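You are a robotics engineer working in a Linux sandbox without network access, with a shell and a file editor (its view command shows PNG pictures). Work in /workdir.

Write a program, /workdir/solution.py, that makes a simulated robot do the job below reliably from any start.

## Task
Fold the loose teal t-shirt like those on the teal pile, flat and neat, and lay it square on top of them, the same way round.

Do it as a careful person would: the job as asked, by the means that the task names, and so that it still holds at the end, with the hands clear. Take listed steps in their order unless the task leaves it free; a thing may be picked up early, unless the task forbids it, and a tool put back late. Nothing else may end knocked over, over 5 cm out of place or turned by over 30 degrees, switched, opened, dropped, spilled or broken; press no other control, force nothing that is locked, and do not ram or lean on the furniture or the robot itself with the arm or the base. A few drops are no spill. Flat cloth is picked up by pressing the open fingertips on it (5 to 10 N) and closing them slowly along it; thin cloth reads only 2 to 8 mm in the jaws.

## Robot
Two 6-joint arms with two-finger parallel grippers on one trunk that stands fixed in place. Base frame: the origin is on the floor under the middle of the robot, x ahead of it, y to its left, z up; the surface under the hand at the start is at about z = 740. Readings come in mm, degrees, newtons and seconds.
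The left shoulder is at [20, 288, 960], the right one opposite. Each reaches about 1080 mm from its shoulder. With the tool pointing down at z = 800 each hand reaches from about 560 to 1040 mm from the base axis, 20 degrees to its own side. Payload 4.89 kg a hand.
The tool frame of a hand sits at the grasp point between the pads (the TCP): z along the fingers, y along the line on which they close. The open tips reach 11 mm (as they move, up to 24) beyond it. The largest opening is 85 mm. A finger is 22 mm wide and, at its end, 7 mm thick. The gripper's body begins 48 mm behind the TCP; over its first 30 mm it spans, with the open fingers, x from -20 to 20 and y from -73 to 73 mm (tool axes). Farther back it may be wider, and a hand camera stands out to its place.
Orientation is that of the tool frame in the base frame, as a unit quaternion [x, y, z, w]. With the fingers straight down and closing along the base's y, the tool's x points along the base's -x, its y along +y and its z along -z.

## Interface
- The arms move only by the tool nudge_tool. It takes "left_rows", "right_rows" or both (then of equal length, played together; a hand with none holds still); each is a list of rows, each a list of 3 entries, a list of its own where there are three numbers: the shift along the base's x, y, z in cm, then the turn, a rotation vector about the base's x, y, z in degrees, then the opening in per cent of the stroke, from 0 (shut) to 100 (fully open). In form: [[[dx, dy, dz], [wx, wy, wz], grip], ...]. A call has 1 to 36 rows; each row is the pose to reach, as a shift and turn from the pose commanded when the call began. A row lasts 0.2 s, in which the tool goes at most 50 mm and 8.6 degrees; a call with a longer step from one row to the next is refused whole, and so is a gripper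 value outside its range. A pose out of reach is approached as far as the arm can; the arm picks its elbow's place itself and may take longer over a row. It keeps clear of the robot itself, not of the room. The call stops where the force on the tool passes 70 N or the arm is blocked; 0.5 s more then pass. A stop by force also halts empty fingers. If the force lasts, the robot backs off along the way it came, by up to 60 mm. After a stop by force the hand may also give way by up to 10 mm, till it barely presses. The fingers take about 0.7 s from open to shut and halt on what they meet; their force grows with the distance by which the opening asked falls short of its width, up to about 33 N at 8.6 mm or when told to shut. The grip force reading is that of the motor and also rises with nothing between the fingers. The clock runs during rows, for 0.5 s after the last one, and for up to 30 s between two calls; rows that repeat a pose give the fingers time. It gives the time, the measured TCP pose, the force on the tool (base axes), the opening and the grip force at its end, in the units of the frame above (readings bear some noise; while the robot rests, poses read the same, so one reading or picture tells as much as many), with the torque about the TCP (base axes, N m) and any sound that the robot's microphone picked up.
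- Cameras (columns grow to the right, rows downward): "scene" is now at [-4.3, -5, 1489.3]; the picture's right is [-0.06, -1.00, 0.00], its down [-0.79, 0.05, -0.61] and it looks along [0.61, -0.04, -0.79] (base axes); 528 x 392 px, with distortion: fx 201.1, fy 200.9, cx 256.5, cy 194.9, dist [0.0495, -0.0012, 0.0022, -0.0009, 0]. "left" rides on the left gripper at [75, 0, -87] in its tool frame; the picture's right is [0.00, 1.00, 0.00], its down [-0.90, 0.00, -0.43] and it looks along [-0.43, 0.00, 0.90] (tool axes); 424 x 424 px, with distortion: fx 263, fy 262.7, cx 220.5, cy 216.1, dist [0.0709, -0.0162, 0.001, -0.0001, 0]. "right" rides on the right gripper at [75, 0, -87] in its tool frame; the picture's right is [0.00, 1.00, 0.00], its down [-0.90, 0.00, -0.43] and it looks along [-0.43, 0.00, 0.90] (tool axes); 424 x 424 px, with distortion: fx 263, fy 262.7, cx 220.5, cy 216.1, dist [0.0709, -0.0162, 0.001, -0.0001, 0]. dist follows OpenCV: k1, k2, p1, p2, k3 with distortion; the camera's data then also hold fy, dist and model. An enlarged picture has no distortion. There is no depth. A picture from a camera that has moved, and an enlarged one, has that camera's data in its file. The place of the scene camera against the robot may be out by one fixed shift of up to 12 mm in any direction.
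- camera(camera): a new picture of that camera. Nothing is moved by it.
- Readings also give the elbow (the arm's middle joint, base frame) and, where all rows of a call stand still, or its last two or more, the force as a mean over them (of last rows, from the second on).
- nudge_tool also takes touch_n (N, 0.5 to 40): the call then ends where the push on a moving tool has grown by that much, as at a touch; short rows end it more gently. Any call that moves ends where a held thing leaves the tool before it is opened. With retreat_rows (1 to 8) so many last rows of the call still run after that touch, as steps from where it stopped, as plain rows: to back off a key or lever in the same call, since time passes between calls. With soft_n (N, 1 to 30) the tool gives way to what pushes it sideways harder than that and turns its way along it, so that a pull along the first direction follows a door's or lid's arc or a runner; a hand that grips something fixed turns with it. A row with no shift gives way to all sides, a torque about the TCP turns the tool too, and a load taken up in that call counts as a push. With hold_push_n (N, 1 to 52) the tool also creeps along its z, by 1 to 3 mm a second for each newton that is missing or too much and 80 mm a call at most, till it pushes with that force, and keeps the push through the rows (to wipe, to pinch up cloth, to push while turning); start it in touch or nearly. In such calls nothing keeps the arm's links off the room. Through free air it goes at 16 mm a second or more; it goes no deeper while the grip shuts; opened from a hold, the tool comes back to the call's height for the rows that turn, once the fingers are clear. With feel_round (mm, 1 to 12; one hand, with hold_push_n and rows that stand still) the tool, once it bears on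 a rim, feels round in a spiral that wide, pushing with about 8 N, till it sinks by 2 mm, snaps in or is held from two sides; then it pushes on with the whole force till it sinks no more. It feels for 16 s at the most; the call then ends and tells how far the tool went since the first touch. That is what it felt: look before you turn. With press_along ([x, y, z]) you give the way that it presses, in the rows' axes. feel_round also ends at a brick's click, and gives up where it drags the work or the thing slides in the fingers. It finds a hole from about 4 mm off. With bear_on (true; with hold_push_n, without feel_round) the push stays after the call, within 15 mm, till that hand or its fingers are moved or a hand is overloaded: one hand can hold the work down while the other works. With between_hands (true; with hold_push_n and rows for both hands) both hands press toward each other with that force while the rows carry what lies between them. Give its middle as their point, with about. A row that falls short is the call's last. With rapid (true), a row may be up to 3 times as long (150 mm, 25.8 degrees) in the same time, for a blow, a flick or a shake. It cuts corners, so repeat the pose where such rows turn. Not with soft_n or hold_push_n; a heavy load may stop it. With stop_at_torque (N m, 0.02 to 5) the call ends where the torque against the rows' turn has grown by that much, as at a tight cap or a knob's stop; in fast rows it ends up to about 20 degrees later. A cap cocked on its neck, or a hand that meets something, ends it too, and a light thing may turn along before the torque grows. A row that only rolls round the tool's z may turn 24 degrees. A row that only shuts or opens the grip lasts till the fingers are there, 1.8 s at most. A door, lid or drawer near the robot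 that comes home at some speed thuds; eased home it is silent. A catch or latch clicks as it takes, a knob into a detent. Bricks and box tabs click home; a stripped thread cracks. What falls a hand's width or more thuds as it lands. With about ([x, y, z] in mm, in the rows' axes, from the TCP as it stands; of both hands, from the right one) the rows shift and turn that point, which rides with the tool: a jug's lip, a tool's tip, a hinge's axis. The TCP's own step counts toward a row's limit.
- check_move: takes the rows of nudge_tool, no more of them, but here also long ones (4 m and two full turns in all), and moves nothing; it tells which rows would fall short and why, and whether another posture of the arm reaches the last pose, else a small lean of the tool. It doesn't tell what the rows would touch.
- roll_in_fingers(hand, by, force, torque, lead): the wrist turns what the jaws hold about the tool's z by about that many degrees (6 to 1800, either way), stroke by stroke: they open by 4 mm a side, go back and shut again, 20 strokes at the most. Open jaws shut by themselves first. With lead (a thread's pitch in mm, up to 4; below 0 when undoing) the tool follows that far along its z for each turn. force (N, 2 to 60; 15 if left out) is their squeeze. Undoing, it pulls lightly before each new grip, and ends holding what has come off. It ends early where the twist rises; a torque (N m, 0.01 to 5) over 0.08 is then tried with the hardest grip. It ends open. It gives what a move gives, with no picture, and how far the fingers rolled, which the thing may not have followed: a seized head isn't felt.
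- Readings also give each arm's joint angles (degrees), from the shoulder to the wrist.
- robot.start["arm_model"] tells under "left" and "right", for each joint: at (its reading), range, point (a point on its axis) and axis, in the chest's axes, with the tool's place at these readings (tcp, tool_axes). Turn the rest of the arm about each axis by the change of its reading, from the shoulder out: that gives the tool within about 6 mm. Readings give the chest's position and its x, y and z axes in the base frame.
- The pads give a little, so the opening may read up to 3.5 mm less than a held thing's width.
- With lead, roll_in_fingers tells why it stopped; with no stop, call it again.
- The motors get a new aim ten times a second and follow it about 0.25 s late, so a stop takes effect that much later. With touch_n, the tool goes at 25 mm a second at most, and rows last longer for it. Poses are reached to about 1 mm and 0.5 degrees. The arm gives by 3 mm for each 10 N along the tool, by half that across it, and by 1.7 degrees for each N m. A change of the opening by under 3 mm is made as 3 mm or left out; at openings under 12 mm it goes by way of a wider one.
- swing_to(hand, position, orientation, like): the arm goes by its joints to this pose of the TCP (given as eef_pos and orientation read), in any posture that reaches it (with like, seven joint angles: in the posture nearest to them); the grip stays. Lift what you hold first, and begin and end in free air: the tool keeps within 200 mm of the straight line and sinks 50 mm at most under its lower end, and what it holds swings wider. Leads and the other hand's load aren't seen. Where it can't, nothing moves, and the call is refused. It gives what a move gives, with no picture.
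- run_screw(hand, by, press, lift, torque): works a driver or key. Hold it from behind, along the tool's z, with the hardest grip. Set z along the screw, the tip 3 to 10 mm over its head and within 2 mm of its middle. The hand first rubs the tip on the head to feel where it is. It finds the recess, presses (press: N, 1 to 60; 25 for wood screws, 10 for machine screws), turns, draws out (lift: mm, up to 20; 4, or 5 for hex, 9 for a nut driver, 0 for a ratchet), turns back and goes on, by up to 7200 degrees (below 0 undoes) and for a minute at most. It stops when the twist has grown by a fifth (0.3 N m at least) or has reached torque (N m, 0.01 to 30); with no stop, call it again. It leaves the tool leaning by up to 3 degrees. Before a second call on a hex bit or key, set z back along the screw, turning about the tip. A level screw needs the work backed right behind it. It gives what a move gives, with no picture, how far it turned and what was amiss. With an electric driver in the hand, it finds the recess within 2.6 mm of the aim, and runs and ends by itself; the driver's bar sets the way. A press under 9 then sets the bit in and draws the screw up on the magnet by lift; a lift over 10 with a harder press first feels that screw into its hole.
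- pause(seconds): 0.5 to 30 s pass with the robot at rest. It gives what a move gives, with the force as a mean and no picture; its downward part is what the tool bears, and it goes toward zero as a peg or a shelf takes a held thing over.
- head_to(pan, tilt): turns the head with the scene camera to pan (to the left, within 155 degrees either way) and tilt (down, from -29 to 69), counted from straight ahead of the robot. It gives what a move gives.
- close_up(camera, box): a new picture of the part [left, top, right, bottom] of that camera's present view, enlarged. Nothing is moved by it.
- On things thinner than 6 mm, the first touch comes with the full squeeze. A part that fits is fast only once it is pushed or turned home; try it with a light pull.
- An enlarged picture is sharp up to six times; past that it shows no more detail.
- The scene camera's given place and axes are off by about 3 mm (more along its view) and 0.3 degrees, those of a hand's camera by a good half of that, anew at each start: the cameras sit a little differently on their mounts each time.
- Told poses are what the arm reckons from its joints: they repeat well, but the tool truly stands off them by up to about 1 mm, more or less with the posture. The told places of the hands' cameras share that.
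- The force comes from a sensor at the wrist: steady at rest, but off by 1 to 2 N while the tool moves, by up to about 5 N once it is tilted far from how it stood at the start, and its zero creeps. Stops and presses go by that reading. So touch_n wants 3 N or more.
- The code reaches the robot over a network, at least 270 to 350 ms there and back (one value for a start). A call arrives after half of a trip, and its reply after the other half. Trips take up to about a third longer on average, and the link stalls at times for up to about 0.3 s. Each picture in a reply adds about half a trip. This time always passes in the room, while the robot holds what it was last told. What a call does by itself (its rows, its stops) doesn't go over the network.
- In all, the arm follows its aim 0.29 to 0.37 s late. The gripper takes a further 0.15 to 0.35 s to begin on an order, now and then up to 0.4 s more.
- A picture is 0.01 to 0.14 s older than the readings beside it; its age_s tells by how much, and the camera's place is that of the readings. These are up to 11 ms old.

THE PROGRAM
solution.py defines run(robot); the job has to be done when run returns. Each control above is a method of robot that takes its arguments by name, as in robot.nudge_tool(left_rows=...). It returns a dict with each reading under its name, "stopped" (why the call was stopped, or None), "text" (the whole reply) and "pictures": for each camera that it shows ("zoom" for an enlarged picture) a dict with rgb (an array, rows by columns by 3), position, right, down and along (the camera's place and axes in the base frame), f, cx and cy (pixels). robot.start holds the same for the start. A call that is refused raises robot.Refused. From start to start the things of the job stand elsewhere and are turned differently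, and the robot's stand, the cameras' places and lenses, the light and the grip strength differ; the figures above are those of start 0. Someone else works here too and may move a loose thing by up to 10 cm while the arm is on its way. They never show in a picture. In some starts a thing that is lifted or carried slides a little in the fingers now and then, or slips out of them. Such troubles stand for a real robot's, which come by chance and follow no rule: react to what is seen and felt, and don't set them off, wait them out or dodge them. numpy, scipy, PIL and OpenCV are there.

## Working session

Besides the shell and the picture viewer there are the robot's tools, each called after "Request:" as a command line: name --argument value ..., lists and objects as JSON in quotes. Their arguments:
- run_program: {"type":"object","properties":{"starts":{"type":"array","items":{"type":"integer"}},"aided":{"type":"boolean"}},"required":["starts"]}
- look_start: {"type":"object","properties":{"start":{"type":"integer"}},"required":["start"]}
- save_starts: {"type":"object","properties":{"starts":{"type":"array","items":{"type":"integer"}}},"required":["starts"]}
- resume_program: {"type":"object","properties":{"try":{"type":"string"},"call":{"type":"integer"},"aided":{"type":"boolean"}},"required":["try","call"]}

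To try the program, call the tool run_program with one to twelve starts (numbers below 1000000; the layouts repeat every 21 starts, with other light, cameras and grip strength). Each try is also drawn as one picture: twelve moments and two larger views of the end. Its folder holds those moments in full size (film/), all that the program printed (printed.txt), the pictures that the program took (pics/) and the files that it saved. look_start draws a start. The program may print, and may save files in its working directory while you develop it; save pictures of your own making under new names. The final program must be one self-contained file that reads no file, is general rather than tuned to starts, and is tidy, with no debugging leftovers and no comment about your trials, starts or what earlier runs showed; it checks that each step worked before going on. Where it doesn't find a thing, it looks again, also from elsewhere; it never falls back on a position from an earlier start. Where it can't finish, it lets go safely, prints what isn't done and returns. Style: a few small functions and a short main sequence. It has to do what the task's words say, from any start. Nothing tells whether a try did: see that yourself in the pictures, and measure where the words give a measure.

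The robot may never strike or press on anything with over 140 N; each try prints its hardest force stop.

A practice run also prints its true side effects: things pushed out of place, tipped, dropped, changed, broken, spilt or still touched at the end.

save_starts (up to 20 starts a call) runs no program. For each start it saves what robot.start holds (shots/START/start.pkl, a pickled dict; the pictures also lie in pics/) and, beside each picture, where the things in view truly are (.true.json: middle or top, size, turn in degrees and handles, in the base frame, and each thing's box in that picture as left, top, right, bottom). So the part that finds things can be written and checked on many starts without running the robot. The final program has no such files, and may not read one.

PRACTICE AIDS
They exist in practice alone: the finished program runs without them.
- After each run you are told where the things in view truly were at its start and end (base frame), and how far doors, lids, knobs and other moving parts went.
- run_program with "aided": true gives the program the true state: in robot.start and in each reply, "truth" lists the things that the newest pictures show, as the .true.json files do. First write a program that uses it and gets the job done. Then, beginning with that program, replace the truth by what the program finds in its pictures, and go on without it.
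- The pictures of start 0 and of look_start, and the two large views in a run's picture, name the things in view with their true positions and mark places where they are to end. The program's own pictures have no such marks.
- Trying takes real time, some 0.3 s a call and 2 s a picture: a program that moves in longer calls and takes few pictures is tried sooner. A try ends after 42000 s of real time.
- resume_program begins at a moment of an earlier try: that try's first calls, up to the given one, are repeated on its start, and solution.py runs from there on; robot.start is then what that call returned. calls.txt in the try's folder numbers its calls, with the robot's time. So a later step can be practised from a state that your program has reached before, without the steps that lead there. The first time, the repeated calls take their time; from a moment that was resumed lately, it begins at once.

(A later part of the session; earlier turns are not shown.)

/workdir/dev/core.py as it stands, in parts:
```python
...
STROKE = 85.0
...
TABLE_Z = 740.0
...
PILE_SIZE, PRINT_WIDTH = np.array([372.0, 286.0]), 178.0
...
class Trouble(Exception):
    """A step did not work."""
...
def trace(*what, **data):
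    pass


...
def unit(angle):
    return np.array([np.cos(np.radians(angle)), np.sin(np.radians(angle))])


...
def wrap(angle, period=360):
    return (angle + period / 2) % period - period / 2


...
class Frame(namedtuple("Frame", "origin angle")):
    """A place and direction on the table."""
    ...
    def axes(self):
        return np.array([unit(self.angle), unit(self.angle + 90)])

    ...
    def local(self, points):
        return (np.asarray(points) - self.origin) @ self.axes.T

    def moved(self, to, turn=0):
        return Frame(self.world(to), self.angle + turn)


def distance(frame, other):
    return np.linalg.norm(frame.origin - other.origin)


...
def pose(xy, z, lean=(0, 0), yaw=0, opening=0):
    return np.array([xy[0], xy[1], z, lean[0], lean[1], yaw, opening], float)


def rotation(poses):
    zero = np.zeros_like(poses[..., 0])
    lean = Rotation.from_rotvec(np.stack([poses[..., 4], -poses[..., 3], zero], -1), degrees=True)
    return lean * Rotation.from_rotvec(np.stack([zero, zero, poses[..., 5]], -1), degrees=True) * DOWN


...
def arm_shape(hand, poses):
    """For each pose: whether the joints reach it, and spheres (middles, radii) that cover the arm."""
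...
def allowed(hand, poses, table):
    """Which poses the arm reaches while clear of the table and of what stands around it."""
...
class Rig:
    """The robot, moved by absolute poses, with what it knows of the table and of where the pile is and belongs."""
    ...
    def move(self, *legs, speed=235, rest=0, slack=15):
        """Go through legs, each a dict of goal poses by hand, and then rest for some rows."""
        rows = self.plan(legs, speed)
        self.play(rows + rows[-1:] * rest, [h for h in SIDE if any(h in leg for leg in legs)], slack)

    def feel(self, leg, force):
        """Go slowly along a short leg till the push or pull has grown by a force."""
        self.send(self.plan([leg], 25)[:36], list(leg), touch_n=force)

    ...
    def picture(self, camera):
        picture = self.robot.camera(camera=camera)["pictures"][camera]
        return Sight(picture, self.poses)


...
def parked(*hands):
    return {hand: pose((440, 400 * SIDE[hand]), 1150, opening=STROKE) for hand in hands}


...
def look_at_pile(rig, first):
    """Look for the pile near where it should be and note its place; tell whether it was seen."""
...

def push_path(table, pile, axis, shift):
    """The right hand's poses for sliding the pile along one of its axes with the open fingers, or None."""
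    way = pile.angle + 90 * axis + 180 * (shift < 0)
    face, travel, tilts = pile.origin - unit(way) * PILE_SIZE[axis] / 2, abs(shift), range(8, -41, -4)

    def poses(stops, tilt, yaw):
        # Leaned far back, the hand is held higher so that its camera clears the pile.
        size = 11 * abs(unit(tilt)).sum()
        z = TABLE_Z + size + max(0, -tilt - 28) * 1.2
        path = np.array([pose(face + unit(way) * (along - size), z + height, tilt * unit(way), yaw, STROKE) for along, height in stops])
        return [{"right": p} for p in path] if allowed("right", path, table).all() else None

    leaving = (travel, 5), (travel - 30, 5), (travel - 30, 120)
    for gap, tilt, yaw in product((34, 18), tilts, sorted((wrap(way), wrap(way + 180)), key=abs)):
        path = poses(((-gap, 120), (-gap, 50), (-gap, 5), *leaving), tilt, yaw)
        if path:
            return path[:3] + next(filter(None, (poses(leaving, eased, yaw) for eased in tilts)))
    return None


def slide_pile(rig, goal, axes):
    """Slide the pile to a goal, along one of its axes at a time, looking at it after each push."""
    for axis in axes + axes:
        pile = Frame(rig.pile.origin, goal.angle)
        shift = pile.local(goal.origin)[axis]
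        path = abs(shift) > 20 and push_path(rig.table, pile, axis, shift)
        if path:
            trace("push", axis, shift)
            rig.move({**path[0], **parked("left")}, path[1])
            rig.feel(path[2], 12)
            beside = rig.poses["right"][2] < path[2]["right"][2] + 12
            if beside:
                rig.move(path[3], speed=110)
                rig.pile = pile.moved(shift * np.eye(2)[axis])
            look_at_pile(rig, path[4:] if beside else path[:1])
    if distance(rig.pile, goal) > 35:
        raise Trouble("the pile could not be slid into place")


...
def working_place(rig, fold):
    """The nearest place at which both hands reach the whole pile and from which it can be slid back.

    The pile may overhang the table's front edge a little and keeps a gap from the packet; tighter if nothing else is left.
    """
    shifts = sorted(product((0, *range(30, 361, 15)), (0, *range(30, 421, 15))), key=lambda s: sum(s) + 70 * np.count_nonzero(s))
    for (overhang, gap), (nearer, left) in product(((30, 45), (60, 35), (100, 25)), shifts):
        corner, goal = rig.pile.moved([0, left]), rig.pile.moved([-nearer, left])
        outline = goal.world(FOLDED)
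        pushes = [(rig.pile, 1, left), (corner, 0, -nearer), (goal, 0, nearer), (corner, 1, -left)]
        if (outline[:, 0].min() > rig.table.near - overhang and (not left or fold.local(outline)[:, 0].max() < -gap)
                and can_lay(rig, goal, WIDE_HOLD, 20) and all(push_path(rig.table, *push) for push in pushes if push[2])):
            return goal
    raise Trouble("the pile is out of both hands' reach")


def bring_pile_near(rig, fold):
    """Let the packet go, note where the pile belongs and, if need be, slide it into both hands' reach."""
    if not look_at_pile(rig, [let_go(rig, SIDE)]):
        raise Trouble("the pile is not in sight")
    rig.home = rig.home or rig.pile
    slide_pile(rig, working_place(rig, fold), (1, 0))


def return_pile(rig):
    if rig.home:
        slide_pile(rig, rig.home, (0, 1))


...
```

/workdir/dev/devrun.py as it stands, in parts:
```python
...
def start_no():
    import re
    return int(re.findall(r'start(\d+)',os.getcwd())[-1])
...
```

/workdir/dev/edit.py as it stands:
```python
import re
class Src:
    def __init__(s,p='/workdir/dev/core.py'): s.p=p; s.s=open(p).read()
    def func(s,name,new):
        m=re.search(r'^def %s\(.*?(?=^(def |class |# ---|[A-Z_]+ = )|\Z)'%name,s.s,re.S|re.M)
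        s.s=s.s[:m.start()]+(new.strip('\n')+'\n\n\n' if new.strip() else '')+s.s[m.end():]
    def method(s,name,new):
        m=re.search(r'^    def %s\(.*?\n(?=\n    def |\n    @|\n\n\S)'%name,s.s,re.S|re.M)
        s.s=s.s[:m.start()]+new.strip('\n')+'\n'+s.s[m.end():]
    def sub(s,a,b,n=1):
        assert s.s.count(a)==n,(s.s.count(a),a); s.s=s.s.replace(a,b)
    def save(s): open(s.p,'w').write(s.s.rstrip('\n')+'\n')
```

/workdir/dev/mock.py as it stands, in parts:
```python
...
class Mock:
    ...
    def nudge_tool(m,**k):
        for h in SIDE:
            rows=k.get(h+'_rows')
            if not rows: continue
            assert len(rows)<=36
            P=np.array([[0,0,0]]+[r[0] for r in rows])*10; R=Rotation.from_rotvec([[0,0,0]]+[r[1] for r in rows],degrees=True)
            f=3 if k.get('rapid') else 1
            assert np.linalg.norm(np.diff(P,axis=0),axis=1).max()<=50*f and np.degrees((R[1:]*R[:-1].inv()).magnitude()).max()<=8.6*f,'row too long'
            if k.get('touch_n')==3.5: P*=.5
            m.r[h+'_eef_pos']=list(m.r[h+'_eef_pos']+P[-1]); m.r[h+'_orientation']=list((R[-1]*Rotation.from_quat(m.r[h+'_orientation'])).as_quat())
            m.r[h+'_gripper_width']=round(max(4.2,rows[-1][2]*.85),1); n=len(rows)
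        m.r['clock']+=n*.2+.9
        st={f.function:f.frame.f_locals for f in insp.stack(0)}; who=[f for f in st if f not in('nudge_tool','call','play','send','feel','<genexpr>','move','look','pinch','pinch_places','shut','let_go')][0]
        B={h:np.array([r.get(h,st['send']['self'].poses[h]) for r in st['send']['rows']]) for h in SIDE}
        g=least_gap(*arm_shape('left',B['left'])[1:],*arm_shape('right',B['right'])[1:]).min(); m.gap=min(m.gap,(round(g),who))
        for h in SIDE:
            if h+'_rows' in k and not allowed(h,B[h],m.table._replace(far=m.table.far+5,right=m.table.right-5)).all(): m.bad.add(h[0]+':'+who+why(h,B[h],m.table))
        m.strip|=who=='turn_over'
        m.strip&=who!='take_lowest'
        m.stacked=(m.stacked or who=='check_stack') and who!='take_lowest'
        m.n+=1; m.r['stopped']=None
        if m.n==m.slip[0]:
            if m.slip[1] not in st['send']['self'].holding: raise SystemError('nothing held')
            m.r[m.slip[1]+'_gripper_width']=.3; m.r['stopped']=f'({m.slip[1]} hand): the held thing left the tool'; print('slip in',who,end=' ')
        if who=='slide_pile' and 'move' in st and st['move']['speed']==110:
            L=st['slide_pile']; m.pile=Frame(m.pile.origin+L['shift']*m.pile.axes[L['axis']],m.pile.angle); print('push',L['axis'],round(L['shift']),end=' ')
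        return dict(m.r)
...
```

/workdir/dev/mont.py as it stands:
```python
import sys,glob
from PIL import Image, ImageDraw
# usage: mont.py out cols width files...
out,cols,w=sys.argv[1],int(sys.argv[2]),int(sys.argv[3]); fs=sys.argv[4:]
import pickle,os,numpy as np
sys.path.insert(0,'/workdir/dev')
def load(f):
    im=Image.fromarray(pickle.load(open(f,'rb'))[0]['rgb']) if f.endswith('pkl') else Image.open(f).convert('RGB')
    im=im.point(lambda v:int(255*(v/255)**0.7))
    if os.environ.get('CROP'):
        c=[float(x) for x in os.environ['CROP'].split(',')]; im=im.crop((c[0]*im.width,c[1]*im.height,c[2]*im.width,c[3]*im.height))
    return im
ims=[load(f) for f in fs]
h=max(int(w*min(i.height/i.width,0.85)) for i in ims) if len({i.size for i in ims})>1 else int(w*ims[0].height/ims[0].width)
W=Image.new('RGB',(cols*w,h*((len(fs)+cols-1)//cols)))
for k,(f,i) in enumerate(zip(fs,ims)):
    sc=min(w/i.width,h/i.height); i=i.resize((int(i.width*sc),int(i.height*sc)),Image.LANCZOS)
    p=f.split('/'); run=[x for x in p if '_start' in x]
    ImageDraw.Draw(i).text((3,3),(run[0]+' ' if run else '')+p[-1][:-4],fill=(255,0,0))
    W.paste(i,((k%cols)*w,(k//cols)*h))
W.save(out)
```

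```bash
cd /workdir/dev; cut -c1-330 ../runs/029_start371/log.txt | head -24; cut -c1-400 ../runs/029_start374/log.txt
```

```text
[0 0s 0] table (-4.961792, Table(near=445, far=1155, right=-980, left=210))
[0 0s 0] [[1014.0, -759.0, 890.0, 39.0, -10.0, -14.0, 85.0], [1014.0, -759.0, 820.0, 39.0, -10.0, -14.0, 85.0], [1014.0, -759.0, 775.0, 39.0, -10.0, -14.0, 85.0], [735.0, -690.0, 757.0, -8.0, 2.0, -14.0, 85.0], [764.0, -697.0, 757.0, -8.0, 2.0, -14.0, 85.0], [764.0, -697.0, 872.0, -8.0, 2.0, -14.0, 85.0]]
[1 5s 4]   . l[440, 400, 1150, 0, 0, 0] w85.2 F[0.1, -0.2, -0.2] r[1014, -758, 820, 39, -10, -14] w85.2 F[0.0, 1.0, -0.6]
[2 8s 6]   . l[440, 400, 1150, 0, 0, 0] w85.2 F[0.1, -0.2, -0.2] r[1014, -759, 775, 39, -10, -14] w85.2 F[-0.1, 1.2, -0.4]
[2 8s 6] old height:
[3 9s 8]   . l[439, 400, 1150, 0, 0, 0] w85.2 F[0.1, -0.3, -0.2] r[1012, -759, 764, 37, -9, -14] w85.2 F[0.7, 0.2, 8.6]
[4 10s 10]   . l[440, 400, 1150, 0, 0, 0] w85.2 F[0.2, 0.0, -0.3] r[1014, -758, 772, 40, -10, -14] w85.2 F[-0.3, 1.1, 1.1]
[4 10s 10] pull
[5 12s 13]   . l[440, 400, 1150, 0, 0, 0] w85.2 F[0.0, -0.2, 0.0] r[971, -748, 772, 32, -8, -14] w85.2 F[1.2, 0.5, 0.1]
[6 13s 15]   . l[440, 400, 1150, 0, 0, 0] w85.2 F[-0.1, -0.1, 0.0] r[932, -738, 774, 25, -6, -14] w85.2 F[5.7, 0.3, 6.4]
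[7 15s 19]   . l[439, 400, 1150, 0, 0, 0] w85.2 F[-0.2, -0.1, 0.1] r[877, -725, 772, 16, -4, -14] w86.0 F[10.3, -1.3, 16.2]
[8 16s 22]   . l[439, 400, 1150, 0, 0, 0] w85.2 F[-0.2, -0.3, -0.3] r[807, -708, 769, 4, -1, -14] w87.6 F[16.6, -3.6, 28.3]
[9 18s 25]   . l[439, 400, 1149, 0, 0, 0] w85.2 F[-0.2, -0.3, -0.4] r[742, -692, 768, -6, 1, -14] w88.0 F[26.8, -6.0, 47.3]
[10 19s 27]   . l[439, 400, 1150, 0, 0, 0] w85.2 F[0.2, 0.5, -0.5] r[742, -692, 769, -8, 2, -14] w87.6 F[-5.6, 4.1, 12.6] !! stops so far: 1, the hardest at 80 N stopped in row 2 (right hand): the force on the tool passed its limit at 80 N (the readings are from after the stop); the commanded pose is now the measured one
[10 19s 27] END Traceback (most recent call last):
  File "/workdir/dev/devrun.py", line 56, in guarded
    try: f(spy); spy.say('END ok')
         ~^^^^^
  File "/workdir/dev/probe.py", line 23, in go
    def go(spy): {371:pull,374:reach}[devrun.start_no()](spy)
                 ~~~~~~~~~~~~~~~~~~~~~~~~~~~~~~~~~~~~~~~^^^^^
  File "/workdir/dev/probe.py", line 10, in pull
    rig.move(*path[4:],{'right':viewpoint('right',[540,-640])}); s=rig.picture('right'); core.trace('seen',find_pile(Plan([s],rig.table,PILE_Z),None),truth=True)
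    ~~~~~~~~^^^^^^^^^^^^^^^^^^^^^^^^^^^^^^^^^^^^^^^^^^^^^^^^^^^
[0 0s 0] table (-21.26075, Table(near=280, far=1000, right=-1035, left=155))
[1 2s 1]   . l[520, 1, 1049, 0, 0, 0] w85.2 F[-0.1, 0.5, 0.3] r[560, -560, 1150, 0, 0, 0] w85.2 F[-0.4, -0.2, -0.3]
[2 2s 2] [400, -135, 768, 0, 6, -3] trunk gap -2 sphere 20 [ 119.  105. 1285.] False | every row is in reach
[3 2s 2] [400, -135, 768, 12, 6, -3] trunk gap -19 sphere 20 [  98.  105. 1288.] False | every row is in reach
[4 2s 2] [400, -135, 768, 24, 6, -3] trunk gap -35 sphere 20 [  82.   99. 1283.] False | every row is in reach
[5 2s 3] [400, -135, 768, 36, 6, -3] trunk gap -53 sphere 20 [  71.   84. 1268.] False | every row is in reach
[6 2s 3] [450, -135, 768, 0, 6, -3] trunk gap 18 sphere 20 [ 146.   98. 1271.] True | every row is in reach
[7 2s 3] [450, -135, 768, 12, 6, -3] trunk gap 0 sphere 20 [ 125.   98. 1276.] False | every row is in reach
[8 2s 4] [450, -135, 768, 24, 6, -3] trunk gap -17 sphere 20 [ 110.   91. 1272.] False | every row is in reach
[9 2s 4] [450, -135, 768, 36, 6, -3] trunk gap -33 sphere 20 [ 100.   77. 1258.] False | every row is in reach
[10 2s 4] [490, -100, 768, 0, 6, -3] trunk gap 42 sphere 20 [ 169.  107. 1273.] True | every row is in reach
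[11 2s 5] [490, -100, 768, 12, 6, -3] trunk gap 24 sphere 20 [ 149.  107. 1279.] True | every row is in reach
[12 2s 5] [490, -100, 768, 24, 6, -3] trunk gap 9 sphere 20 [ 135.   99. 1275.] True | every row is in reach
[13 2s 5] [490, -100, 768, 36, 6, -3] trunk gap -5 sphere 20 [ 128.   84. 1260.] False | every row is in reach
[14 2s 6] [400, -50, 768, 0, 6, -3] trunk gap 20 sphere 20 [ 119.  140. 1315.] True | every row is in reach
[15 2s 6] [400, -50, 768, 12, 6, -3] trunk gap 6 sphere 20 [ 100.  138. 1316.] True | every row is in reach
[16 2s 6] [400, -50, 768, 24, 6, -3] trunk gap -10 sphere 20 [  89.  128. 1309.] False | every row is in reach
[17 2s 7] [400, -50, 768, 36, 6, -3] trunk gap -27 sphere 20 [  84.  108. 1291.] False | every row is in reach
[18 2s 7] [380, -476, 768, 3, -20, -83] trunk gap -41 sphere 20 [ 112.   -9. 1104.] False | every row is in reach
[19 2s 7] [380, -476, 768, 11, -17, -63] trunk gap -58 sphere 20 [  96.  -11. 1103.] False | every row is in reach
[20 2s 8] [380, -476, 768, 22, -16, -43] trunk gap -78 sphere 20 [  75.  -14. 1100.] False | left hand would fall short: row 2, 3 (row 2: the arm would meet the other arm; short by 15.0 mm and 0.0 degrees; no clear posture reaches the last pose from here; it does with the tool turned by [-10.0, 9.0, -7.0] degrees about the base axes)
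[21 2s 8] [380, -476, 768, 22, -5, -23] trunk gap -80 sphere 20 [  70.  -26. 1054.] False | left hand would fall short: row 1, 3 (row 1: joint 3 at its end (1 is at the shoulder); short by 12.0 mm and 1.0 degrees; no clear posture reaches the last pose from here; it does with the tool turned by [-13.0, 6.0, -6.0] degrees about the base axes)
[22 2s 9] [380, -476, 768, 24, 3, -3] trunk gap -83 sphere 20 [ 65. -36. 969.] False | left hand would fall short: row 1, 2, 3 (row 1: joint 3 at its end (1 is at the shoulder); short by 51.0 mm and 2.0 degrees; no clear posture reaches the last pose from here; it does with the tool turned by [-27.0, 2.0, -12.0] degrees about the base axes)
[23 2s 9] [430, -476, 768, 3, -20, -83] trunk gap -15 sphere 20 [ 138.  -14. 1076.] False | left hand would fall short: row 1 (row 1: joint 3 at its end (1 is at the shoulder); short by 6.0 mm and 1.0 degrees; another posture of the arm reaches the last pose)
[24 2s 9] [430, -476, 768, 11, -17, -63] trunk gap -32 sphere 20 [ 122.  -16. 1077.] False | every row is in reach
[25 2s 10] [430, -476, 768, 22, -16, -43] trunk gap -52 sphere 20 [ 101.  -18. 1079.] False | every row is in reach
[26 2s 10] [430, -476, 768, 22, -5, -23] trunk gap -54 sphere 20 [  96.  -32. 1011.] False | left hand would fall short: row 1, 2 (row 1: joint 3 at its end (1 is at the shoulder); short by 36.0 mm and 2.0 degrees; another posture of the arm reaches the last pose)
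[27 2s 11] [430, -476, 768, 24, 3, -3] trunk gap -62 sphere 20 [ 87. -35. 968.] False | left hand would fall short: row 1, 2, 3 (row 1: joint 3 at its end (1 is at the shoulder); short by 70.0 mm and 3.0 degrees; no clear posture reaches the last pose from here; it does with the tool turned by [-27.0, 2.0, -12.0] degrees about the base axes)
[28 2s 11] [440, -367, 768, 3, -20, -83] trunk gap -5 sphere 20 [ 147.   31. 1182.] False | every row is in reach
[29 2s 11] [440, -367, 768, 11, -17, -63] trunk gap -21 sphere 20 [ 130.   28. 1182.] False | every row is in reach
[30 2s 12] [440, -367, 768, 22, -16, -43] trunk gap -41 sphere 20 [ 111.   23. 1178.] False | every row is in reach
[31 2s 12] [440, -367, 768, 22, -5, -23] trunk gap -50 sphere 20 [ 103.   14. 1163.] False | every row is in reach
[32 2s 12] [440, -367, 768, 24, 3, -3] trunk gap -57 sphere 20 [  97.    4. 1142.] False | every row is in reach
[33 2s 12] [490, -412, 768, 3, -20, -83] trunk gap 18 sphere 20 [ 171.    8. 1121.] True | every row is in reach
[34 2s 13] [490, -412, 768, 11, -17, -63] trunk gap 1 sphere 20 [ 155.    5. 1124.] True | every row is in reach
[35 2s 13] [490, -412, 768, 22, -16, -43] trunk gap -19 sphere 20 [ 135.    1. 1124.] False | every row is in reach
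[36 2s 13] [490, -412, 768, 22, -5, -23] trunk gap -25 sphere 20 [ 128.  -10. 1095.] False | every row is in reach
[37 2s 14] [490, -412, 768, 24, 3, -3] trunk gap -30 sphere 20 [ 123.  -22. 1053.] False | left hand would fall short: row 1 (row 1: joint 3 at its end (1 is at the shoulder); short by 24.0 mm and 1.0 degrees; another posture of the arm reaches the last pose)
[37 2s 14] END ok
```

View /workdir/runs/029_start371/film.png

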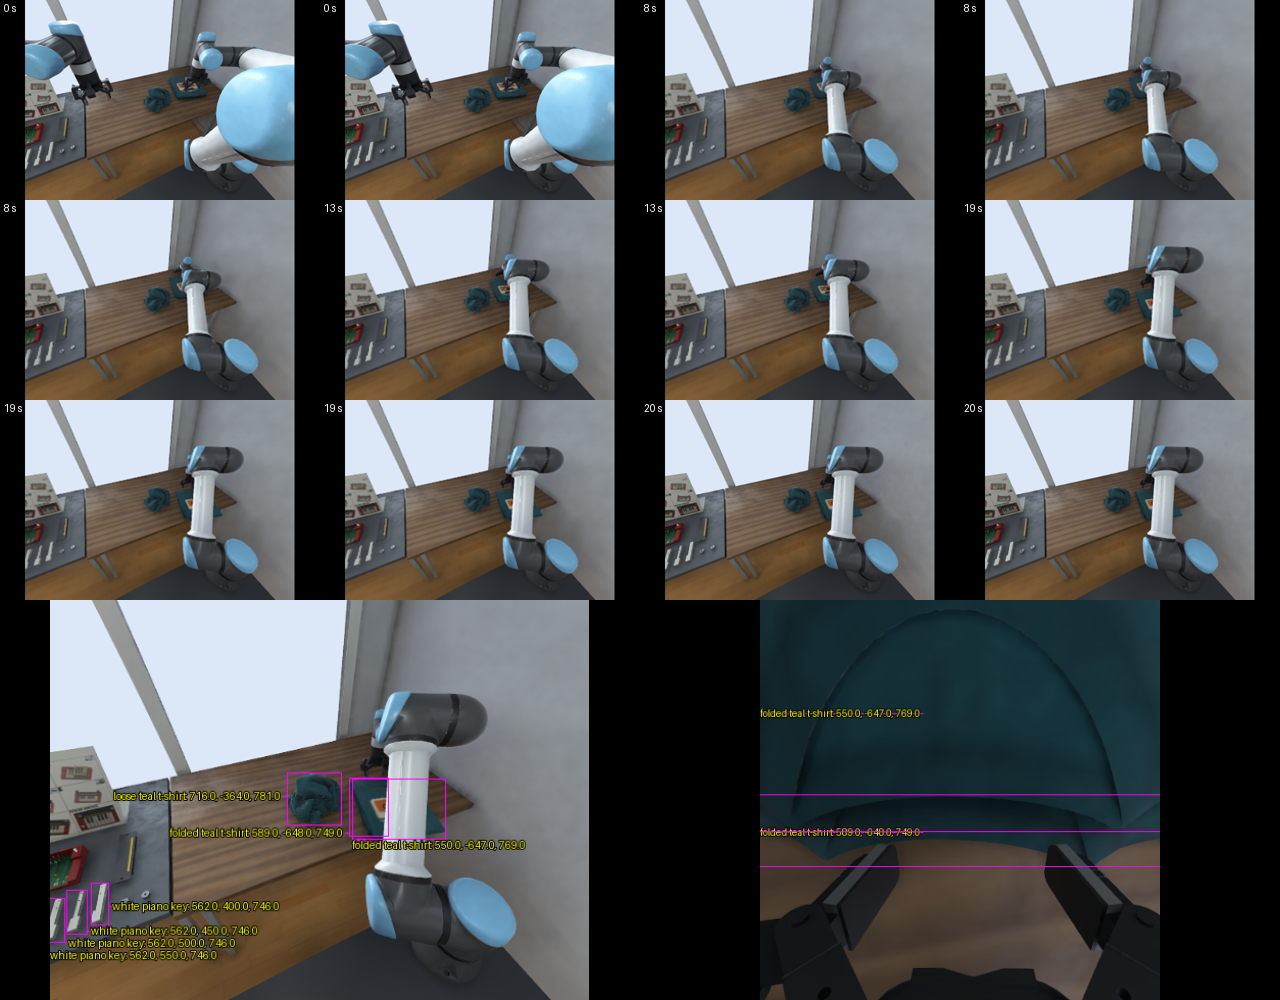

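```bash
cd /workdir/dev && cat > e16.py <<'E'
from edit import Src
s=Src()
s.func('push_path','''
def push_path(table, pile, axis, shift):
    """The right hand's poses for sliding the pile along one of its axes with the open fingers, or None.

    The tool leans back only as far as the reach asks, and never so far that its camera would bear on the pile.
    """
    way = pile.angle + 90 * axis + 180 * (shift < 0)
    face, travel, tilts = pile.origin - unit(way) * PILE_SIZE[axis] / 2, abs(shift), range(8, -33, -4)

    def poses(stops, tilt, yaw):
        size = 11 * abs(unit(tilt)).sum()
        path = np.array([pose(face + unit(way) * (along - size), TABLE_Z + size + height, tilt * unit(way), yaw, STROKE)
                         for along, height in stops])
        return [{"right": p} for p in path] if allowed("right", path, table).all() else None

    leaving = (travel, 5), (travel - 30, 20), (travel - 30, 120)
    for gap, tilt, yaw in product((34, 18), tilts, sorted((wrap(way), wrap(way + 180)), key=abs)):
        path = poses(((-gap, 120), (-gap, 50), (-gap, 5), *leaving), tilt, yaw)
        if path:
            return path[:3] + next(filter(None, (poses(leaving, eased, yaw) for eased in tilts)))
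    return None


def push_toward(table, pile, goal, axis):
    """The path of a push along an axis toward a goal, if one is due and can be made, and where it leaves the pile."""
    pile = Frame(pile.origin, goal.angle)
    shift = pile.local(goal.origin)[axis]
    if axis == 0:
        shift = max(shift, table.near + 90 - pile.origin[0])
    path = abs(shift) > 20 and push_path(table, pile, axis, shift)
    return path, pile.moved(shift * np.eye(2)[axis]) if path else pile


def can_slide(table, pile, goal):
    for axis in (0, 1, 0):
        pile = push_toward(table, pile, goal, axis)[1]
    return distance(pile, goal) < 20
''')
s.func('slide_pile','''
def slide_pile(rig, goal):
    """Slide the pile to a goal, along one of its axes at a time, looking at it after each push."""
    for axis in (0, 1, 0, 1):
        path, pushed = push_toward(rig.table, rig.pile, goal, axis)
        if path:
            trace("push", axis, pushed.local(pushed.origin * 2 - rig.pile.origin)[axis])
            rig.move({**path[0], **parked("left")}, path[1])
            rig.feel(path[2], 12)
            beside = rig.poses["right"][2] < path[2]["right"][2] + 6
            if beside:
                rig.move(path[3], speed=110)
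                rig.pile = pushed
            look_at_pile(rig, path[4:] if beside else path[:1])
    if distance(rig.pile, goal) > 35:
        raise Trouble("the pile could not be slid into place")
''')
s.sub('''        corner, goal = rig.pile.moved([0, left]), rig.pile.moved([-nearer, left])
''','''        goal = rig.pile.moved([-nearer, left])
''')
s.sub('''        pushes = [(rig.pile, 1, left), (corner, 0, -nearer), (goal, 0, nearer), (corner, 1, -left)]
''','')
s.sub("all(push_path(rig.table, *push) for push in pushes if push[2])","can_slide(rig.table, rig.pile, goal) and can_slide(rig.table, goal, rig.pile)")
s.sub("working_place(rig, fold), (1, 0))","working_place(rig, fold))")
s.sub("slide_pile(rig, rig.home, (0, 1))","slide_pile(rig, rig.home)")
s.sub('''path[2]["right"][2] + 6''','''path[2]["right"][2] + 12''')
s.save()
m=Src('/workdir/dev/mock.py')
m.sub("""m.pile=Frame(m.pile.origin+L['shift']*m.pile.axes[L['axis']],m.pile.angle); print('push',L['axis'],round(L['shift']),end=' ')""",
"""d=L['pushed'].origin-L['rig'].pile.origin; m.pile=Frame(m.pile.origin+d,m.pile.angle); print('push',L['axis'],round(d@m.pile.axes[L['axis']]),L['path'][2]['right'][3:5].round(),end=' ')""")
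m.save()
E
python e16.py && FACES=[0,1] python mock.py 1 9 14 | cut -c1-220; cat > probe.py <<'E'
import core,devrun,numpy as np
from core import *
def pull(spy):
    rig=Rig(spy); rig.pile=Frame(np.array([785.,-702]),-13.9); look_at_pile(rig,[]); home=rig.pile
    path,pushed=push_toward(rig.table,rig.pile,rig.pile.moved([-255,330]),0); spy.say([p['right'].round().tolist() for p in path],pushed)
    rig.move({**path[0],**parked('left')},path[1]); rig.feel(path[2],12)
    spy.say('pull'); a,b=path[2]['right'],path[3]['right']
    for t in (.15,.3,.5,.75,1): rig.move({'right':a+(b-a)*t},speed=110)
    rig.pile=pushed; look_at_pile(rig,path[4:])
    for t in spy.truth: spy.say(t['name'],t.get('centre'),t.get('yaw'))
    slide_pile(rig,home)
def reach(spy):
    rig=Rig(spy); rig.move({'right':pose((640,-660),1150,opening=85),'left':pose((520,0),1050,opening=85)}); now=rig.poses['left']
    def check(p):
        P=np.array([pose(p[:2]+[100,50],p[2]+70,p[3:5],p[5]),p+[40,0,0,0,0,0,0],p]); turns=(rotation(P)*rotation(now).inv()).as_rotvec(degrees=True)
        r=spy.check_move(left_rows=[[((q[:3]-now[:3])/10).tolist(),t.tolist(),70.] for q,t in zip(P,turns)])
        _,m,rad=arm_shape('left',P[-1:]); g=np.hypot(m[0,:,0]+30,m[0,:,1])-rad-110; i=g.argmin()
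        spy.say(p[:6].round().astype(int).tolist(),'trunk gap',round(g[i]),'sphere',i,m[0,i].round(),'|',r['text'].replace('\n',' ')[:150])
    for y,z in ((-135,768),(-250,768),(-380,768),(-135,900),(-135,1000),(-20,768)):
        for x in (400,370,340,310,280,250): check(pose((x,y),z,(30,0),-3,64))
    rig.move({'left':pose((400,-135),800,(30,6),-3,64)}) if 0 else 0
    rig.move(parked('left'),{'right':pose((600,-420),1150,(-75,45),-35,85)}); rig.picture('right')
def go(spy): {371:pull,374:reach}[devrun.start_no()](spy)
E
```

```text
1 0 push 0 -75 [-8.  1.] push 1 255 [1. 8.] push 0 75 [ 8. -1.] push 1 -255 [-1. -8.] 218 (24, 'fold_in_half')
1 1 push 0 -75 [-8.  1.] push 1 255 [1. 8.] push 0 75 [ 8. -1.] push 1 -255 [-1. -8.] 241 (35, 'fold_in_half')
9 0 push 0 -165 [24. -2.] push 1 150 [1. 8.] push 0 165 [ 8. -1.] push 1 -150 [-1. -8.] 218 (31, 'fold_in_half') l:lay_away(toy y113 x441 z896) r:turn_over(body)
9 1 push 0 -165 [24. -2.] push 1 150 [1. 8.] push 0 165 [ 8. -1.] push 1 -150 [-1. -8.] 239 (17, 'lay_on_pile')
14 0 push 0 -255 [31. -8.] push 1 330 [2. 8.] push 0 255 [ 8. -2.] push 1 -330 [-1. -4.] 225 (26, 'take_packet')
14 1 push 0 -262 [31. -8.] push 1 270 [2. 8.] push 0 -38 [-8.  2.] push 0 300 [-4.  1.] push 1 -270 [-2. -8.] 257 (27, 'turn_over')
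```

Request:
run_program --starts '[371,374]' --aided true

```text
start 371: the program ran to its end; ended at 36 s after 16 calls; force stops 0; side effects: none; picture: runs/030_start371/film.png
truly, at the start (base frame, mm): loose teal t-shirt middle [716.0, -364.0, 781.0], its own corners (two of the hem, then the upper outer ends) [[588.0, -303.0, 742.0], [719.0, -346.0, 741.0], [621.0, -429.0, 743.0], [658.0, -277.0, 741.0]], the middle of its top edge [854.0, -392.0, 749.0], 13% lying open
truly, at the end (base frame, mm): loose teal t-shirt middle [716.0, -364.0, 781.0], its own corners (two of the hem, then the upper outer ends) [[588.0, -303.0, 742.0], [719.0, -346.0, 741.0], [621.0, -429.0, 743.0], [658.0, -277.0, 741.0]], the middle of its top edge [854.0, -392.0, 749.0], 13% lying open; white piano key middle [562.0, 400.0, 746.0], turned -89.0 degrees; white piano key middle [562.0, 450.0, 746.0], turned -89.0 degrees; white piano key middle [562.0, 500.0, 746.0], turned -88.0 degrees; folded teal t-shirt middle [783.0, -711.0, 769.0], turned -104.0 degrees; white piano key middle [562.0, 550.0, 746.0], turned -91.0 degrees

start 374: the program ran to its end; ended at 22 s after 39 calls; force stops 0; side effects: none; picture: runs/030_start374/film.png
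truly, at the start (base frame, mm): loose teal t-shirt middle [602.0, -390.0, 781.0], its own corners (two of the hem, then the upper outer ends) [[476.0, -324.0, 742.0], [605.0, -372.0, 741.0], [504.0, -451.0, 743.0], [547.0, -301.0, 741.0]], the middle of its top edge [739.0, -424.0, 749.0], 13% lying open; folded teal t-shirt middle [532.0, -759.0, 769.0], turned -78.0 degrees; folded teal t-shirt middle [544.0, -746.0, 749.0], turned -80.0 degrees; grey key cover middle [565.0, 300.0, 747.0], turned 0.0 degrees
truly, at the end (base frame, mm): loose teal t-shirt middle [602.0, -390.0, 781.0], its own corners (two of the hem, then the upper outer ends) [[476.0, -324.0, 742.0], [605.0, -372.0, 741.0], [504.0, -451.0, 743.0], [547.0, -301.0, 741.0]], the middle of its top edge [739.0, -424.0, 749.0], 13% lying open; white piano key middle [412.0, 400.0, 746.0], turned -89.0 degrees; white piano key middle [412.0, 350.0, 746.0], turned -89.0 degrees; white piano key middle [412.0, 450.0, 746.0], turned -88.0 degrees; white piano key middle [412.0, 500.0, 746.0], turned -91.0 degrees; grey key cover middle [565.0, 300.0, 747.0], turned 0.0 degrees; white piano key middle [412.0, 550.0, 746.0], turned -91.0 degrees; red piano case middle [581.0, 532.0, 766.0], turned -90.0 degrees
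```

```bash
cd /workdir/dev; cut -c1-250 ../runs/030_start371/log.txt | sed 's/l\[.*\] r\[/r[/'; cut -c1-260 ../runs/030_start374/log.txt; python mont.py /tmp/a.png 1 700 $(ls ../runs/030_start374/pics/*right.png | tail -1)
```

```text
[0 0s 0] table (-4.961792, Table(near=445, far=1155, right=-980, left=210))
[1 3s 2]   . r[693, -694, 1201, 3, -1, 0] w85.2 F[0.4, -0.1, 0.3]
[2 3s 3] pile Frame([ 788. -701.],-13.8) Frame([ 788. -701.],-13.6) 0.85
[2 3s 3] [[1017.0, -756.0, 875.0, 31.0, -8.0, -14.0, 85.0], [1017.0, -756.0, 805.0, 31.0, -8.0, -14.0, 85.0], [1017.0, -756.0, 760.0, 31.0, -8.0, -14.0, 85.0], [735.0, -688.0, 757.0, -8.0, 2.0, -14.0, 85.0], [764.0, -695.0, 772.0, -8.0, 2.0, -14.0, 8
[3 7s 6]   . r[1016, -756, 805, 31, -8, -14] w85.2 F[-0.5, 1.0, -0.3]
[4 10s 9]   . r[1017, -756, 760, 31, -8, -14] w85.2 F[-0.4, 0.8, 0.0]
[4 10s 9] pull
[5 11s 10]   . r[975, -746, 760, 25, -6, -13] w85.2 F[3.5, 0.6, 1.9]
[6 12s 13]   . r[932, -735, 759, 19, -5, -14] w85.2 F[3.1, 0.3, 2.1]
[7 14s 16]   . r[875, -722, 758, 12, -3, -14] w85.2 F[2.0, 0.1, -0.1]
[8 16s 19]   . r[805, -706, 758, 2, 0, -13] w85.2 F[1.4, 0.0, 0.2]
[9 17s 22]   . r[736, -688, 758, -8, 2, -13] w85.2 F[1.1, -0.5, 0.1]
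[10 22s 26]   . r[472, -641, 1199, 1, 0, 0] w85.2 F[0.2, -0.1, 0.2]
[11 22s 27] pile Frame([ 534. -644.],-12.3) Frame([ 536. -643.],-12.7) 0.81
[11 22s 27] loose teal t-shirt [716.0, -364.0, 781.0] None
[11 22s 27] white piano key [562.0, 400.0, 746.0] -89.0
[11 22s 27] white piano key [562.0, 450.0, 746.0] -89.0
[11 22s 27] white piano key [562.0, 500.0, 746.0] -88.0
[11 22s 27] folded teal t-shirt [534.0, -645.0, 769.0] -102.0
[11 22s 27] white piano key [562.0, 550.0, 746.0] -91.0
[11 22s 27] push 0 258.76
[12 25s 30]   . r[310, -588, 802, -4, 1, -14] w85.2 F[1.0, 0.0, 0.6]
[13 28s 32]   . r[311, -589, 757, -4, 1, -13] w85.2 F[0.9, 0.2, 0.2]
[14 32s 39]   . r[595, -657, 759, 7, -3, -14] w86.4 F[-3.6, 1.8, 5.4]
[15 36s 43]   . r[693, -694, 1199, 3, -1, 0] w85.2 F[0.2, 0.1, -0.6]
[16 36s 44] pile Frame([ 784. -709.],-14.7) Frame([ 783. -709.],-14.7) 0.85
[16 36s 44] END ok
[0 0s 0] table (-21.26075, Table(near=280, far=1000, right=-1035, left=155))
[1 2s 2]   . l[520, 0, 1050, 0, 0, 0] w85.2 F[0.1, 0.1, 0.3] r[640, -660, 1150, 0, 0, 0] w85.2 F[-0.4, 0.0, 0.1]
[2 2s 2] [400, -135, 768, 30, 0, -3] trunk gap -37 sphere 20 [  81.   96. 1280.] | every row is in reach
[3 2s 3] [370, -135, 768, 30, 0, -3] trunk gap -47 sphere 20 [  64.  100. 1285.] | every row is in reach
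[4 2s 3] [340, -135, 768, 30, 0, -3] trunk gap -54 sphere 20 [  47.  105. 1289.] | every row is in reach
[5 2s 3] [310, -135, 768, 30, 0, -3] trunk gap -59 sphere 20 [  29.  111. 1293.] | every row is in reach
[6 2s 4] [280, -135, 768, 30, 0, -3] trunk gap -60 sphere 20 [  12.  117. 1297.] | left hand would fall short: row 3 (row 3: the arm would meet the robot's body; short by 5.0 mm and 0.0 degrees; no clear posture reaches the last pose
[7 2s 4] [250, -135, 768, 30, 0, -3] trunk gap -58 sphere 20 [  -5.  123. 1300.] | left hand would fall short: row 3 (row 3: the arm would meet the robot's body; short by 35.0 mm and 0.0 degrees; no clear posture reaches the last pos
[8 2s 4] [400, -250, 768, 30, 0, -3] trunk gap -68 sphere 20 [  72.   56. 1234.] | every row is in reach
[9 2s 5] [370, -250, 768, 30, 0, -3] trunk gap -79 sphere 20 [  56.   60. 1240.] | left hand would fall short: row 3 (row 3: the arm would meet the other arm; short by 25.0 mm and 0.0 degrees; no clear posture reaches the last pose f
[10 2s 5] [340, -250, 768, 30, 0, -3] trunk gap -89 sphere 20 [  40.   65. 1245.] | left hand would fall short: row 2, 3 (row 2: the arm would meet the other arm; short by 16.0 mm and 0.0 degrees; no clear posture reaches the last pos
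[11 2s 6] [310, -250, 768, 30, 0, -3] trunk gap -96 sphere 20 [  23.   70. 1249.] | left hand would fall short: row 2, 3 (row 2: the arm would meet the other arm; short by 42.0 mm and 0.0 degrees; no clear posture reaches the last pos
[12 2s 6] [280, -250, 768, 30, 0, -3] trunk gap -100 sphere 20 [   8.   75. 1253.] | left hand would fall short: row 2, 3 (row 2: the arm would meet the other arm; short by 66.0 mm and 0.0 degrees; no clear posture reaches the last pos
[13 2s 7] [250, -250, 768, 30, 0, -3] trunk gap -101 sphere 20 [  -8.   80. 1256.] | left hand would fall short: row 2, 3 (row 2: the arm would meet the other arm; short by 84.0 mm and 0.0 degrees; no clear posture reaches the last pos
[14 2s 7] [400, -380, 768, 30, 0, -3] trunk gap -87 sphere 20 [  67.    5. 1148.] | left hand would fall short: row 3 (row 3: the arm would meet the other arm; short by 28.0 mm and 0.0 degrees; no clear posture reaches the last pose f
[15 2s 7] [370, -380, 768, 30, 0, -3] trunk gap -102 sphere 20 [  52.    9. 1156.] | left hand would fall short: row 2, 3 (row 2: the arm would meet the other arm; short by 31.0 mm and 0.0 degrees; no clear posture reaches the last pos
[16 2s 8] [340, -380, 768, 30, 0, -3] trunk gap -117 sphere 20 [  36.   13. 1163.] | left hand would fall short: row 2, 3 (row 2: the arm would meet the other arm; short by 79.0 mm and 0.0 degrees; no clear posture reaches the last pos
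[17 2s 8] [310, -380, 768, 30, 0, -3] trunk gap -131 sphere 20 [  21.   17. 1169.] | left hand would fall short: row 1, 2, 3 (row 1: the arm would meet the other arm; short by 7.0 mm and 1.0 degrees; no clear posture reaches the last p
[18 2s 8] [280, -380, 768, 30, 0, -3] trunk gap -143 sphere 20 [   5.   21. 1174.] | left hand would fall short: row 1, 2, 3 (row 1: the arm would meet the other arm; short by 29.0 mm and 2.0 degrees; no clear posture reaches the last 
[19 2s 9] [250, -380, 768, 30, 0, -3] trunk gap -151 sphere 20 [ -10.   26. 1178.] | left hand would fall short: row 1, 2, 3 (row 1: the arm would meet the other arm; short by 56.0 mm and 4.0 degrees; no clear posture reaches the last 
[20 2s 9] [400, -135, 900, 30, 0, -3] trunk gap -5 sphere 20 [  32.  167. 1338.] | every row is in reach
[21 2s 10] [370, -135, 900, 30, 0, -3] trunk gap -2 sphere 20 [  17.  176. 1343.] | every row is in reach
[22 2s 10] [340, -135, 900, 30, 0, -3] trunk gap 4 sphere 20 [   2.  186. 1347.] | every row is in reach
[23 2s 10] [310, -135, 900, 30, 0, -3] trunk gap 7 sphere 37 [ 135.  -27. 1079.] | every row is in reach
[24 2s 11] [280, -135, 900, 30, 0, -3] trunk gap -18 sphere 37 [ 110.  -23. 1081.] | every row is in reach
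[25 2s 11] [250, -135, 900, 30, 0, -3] trunk gap -42 sphere 37 [  86.  -20. 1085.] | every row is in reach
[26 2s 12] [400, -135, 1000, 30, 0, -3] trunk gap 30 sphere 20 [   2.  211. 1361.] | every row is in reach
[27 2s 12] [370, -135, 1000, 30, 0, -3] trunk gap 40 sphere 20 [ -12.  223. 1365.] | every row is in reach
[28 2s 12] [340, -135, 1000, 30, 0, -3] trunk gap 33 sphere 37 [ 160.  -30. 1176.] | every row is in reach
[29 2s 13] [310, -135, 1000, 30, 0, -3] trunk gap 7 sphere 37 [ 135.  -27. 1179.] | every row is in reach
[30 2s 13] [280, -135, 1000, 30, 0, -3] trunk gap -18 sphere 37 [ 110.  -23. 1181.] | every row is in reach
[31 2s 13] [250, -135, 1000, 30, 0, -3] trunk gap -42 sphere 37 [  86.  -20. 1185.] | every row is in reach
[32 2s 14] [400, -20, 768, 30, 0, -3] trunk gap -1 sphere 20 [ 100.  129. 1309.] | every row is in reach
[33 2s 14] [370, -20, 768, 30, 0, -3] trunk gap -11 sphere 20 [  81.  132. 1313.] | every row is in reach
[34 2s 14] [340, -20, 768, 30, 0, -3] trunk gap -19 sphere 20 [  63.  137. 1317.] | every row is in reach
[35 2s 15] [310, -20, 768, 30, 0, -3] trunk gap -24 sphere 20 [  44.  142. 1321.] | every row is in reach
[36 2s 15] [280, -20, 768, 30, 0, -3] trunk gap -26 sphere 20 [  24.  148. 1324.] | left hand would fall short: row 3 (row 3: the arm would meet the robot's body; short by 5.0 mm and 0.0 degrees; no clear posture reaches the last pose
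[37 2s 15] [250, -20, 768, 30, 0, -3] trunk gap -26 sphere 38 [ 94.  53. 957.] | left hand would fall short: row 3 (row 3: the arm would meet the robot's body; short by 35.0 mm and 0.0 degrees; no clear posture reaches the last pos
[38 22s 20]   . l[440, 399, 1150, 0, 0, 0] w85.2 F[0.2, -0.2, 0.3] r[600, -421, 1151, -69, 45, -36] w85.2 F[-1.4, 5.6, -3.6]
[39 22s 21] END ok
```

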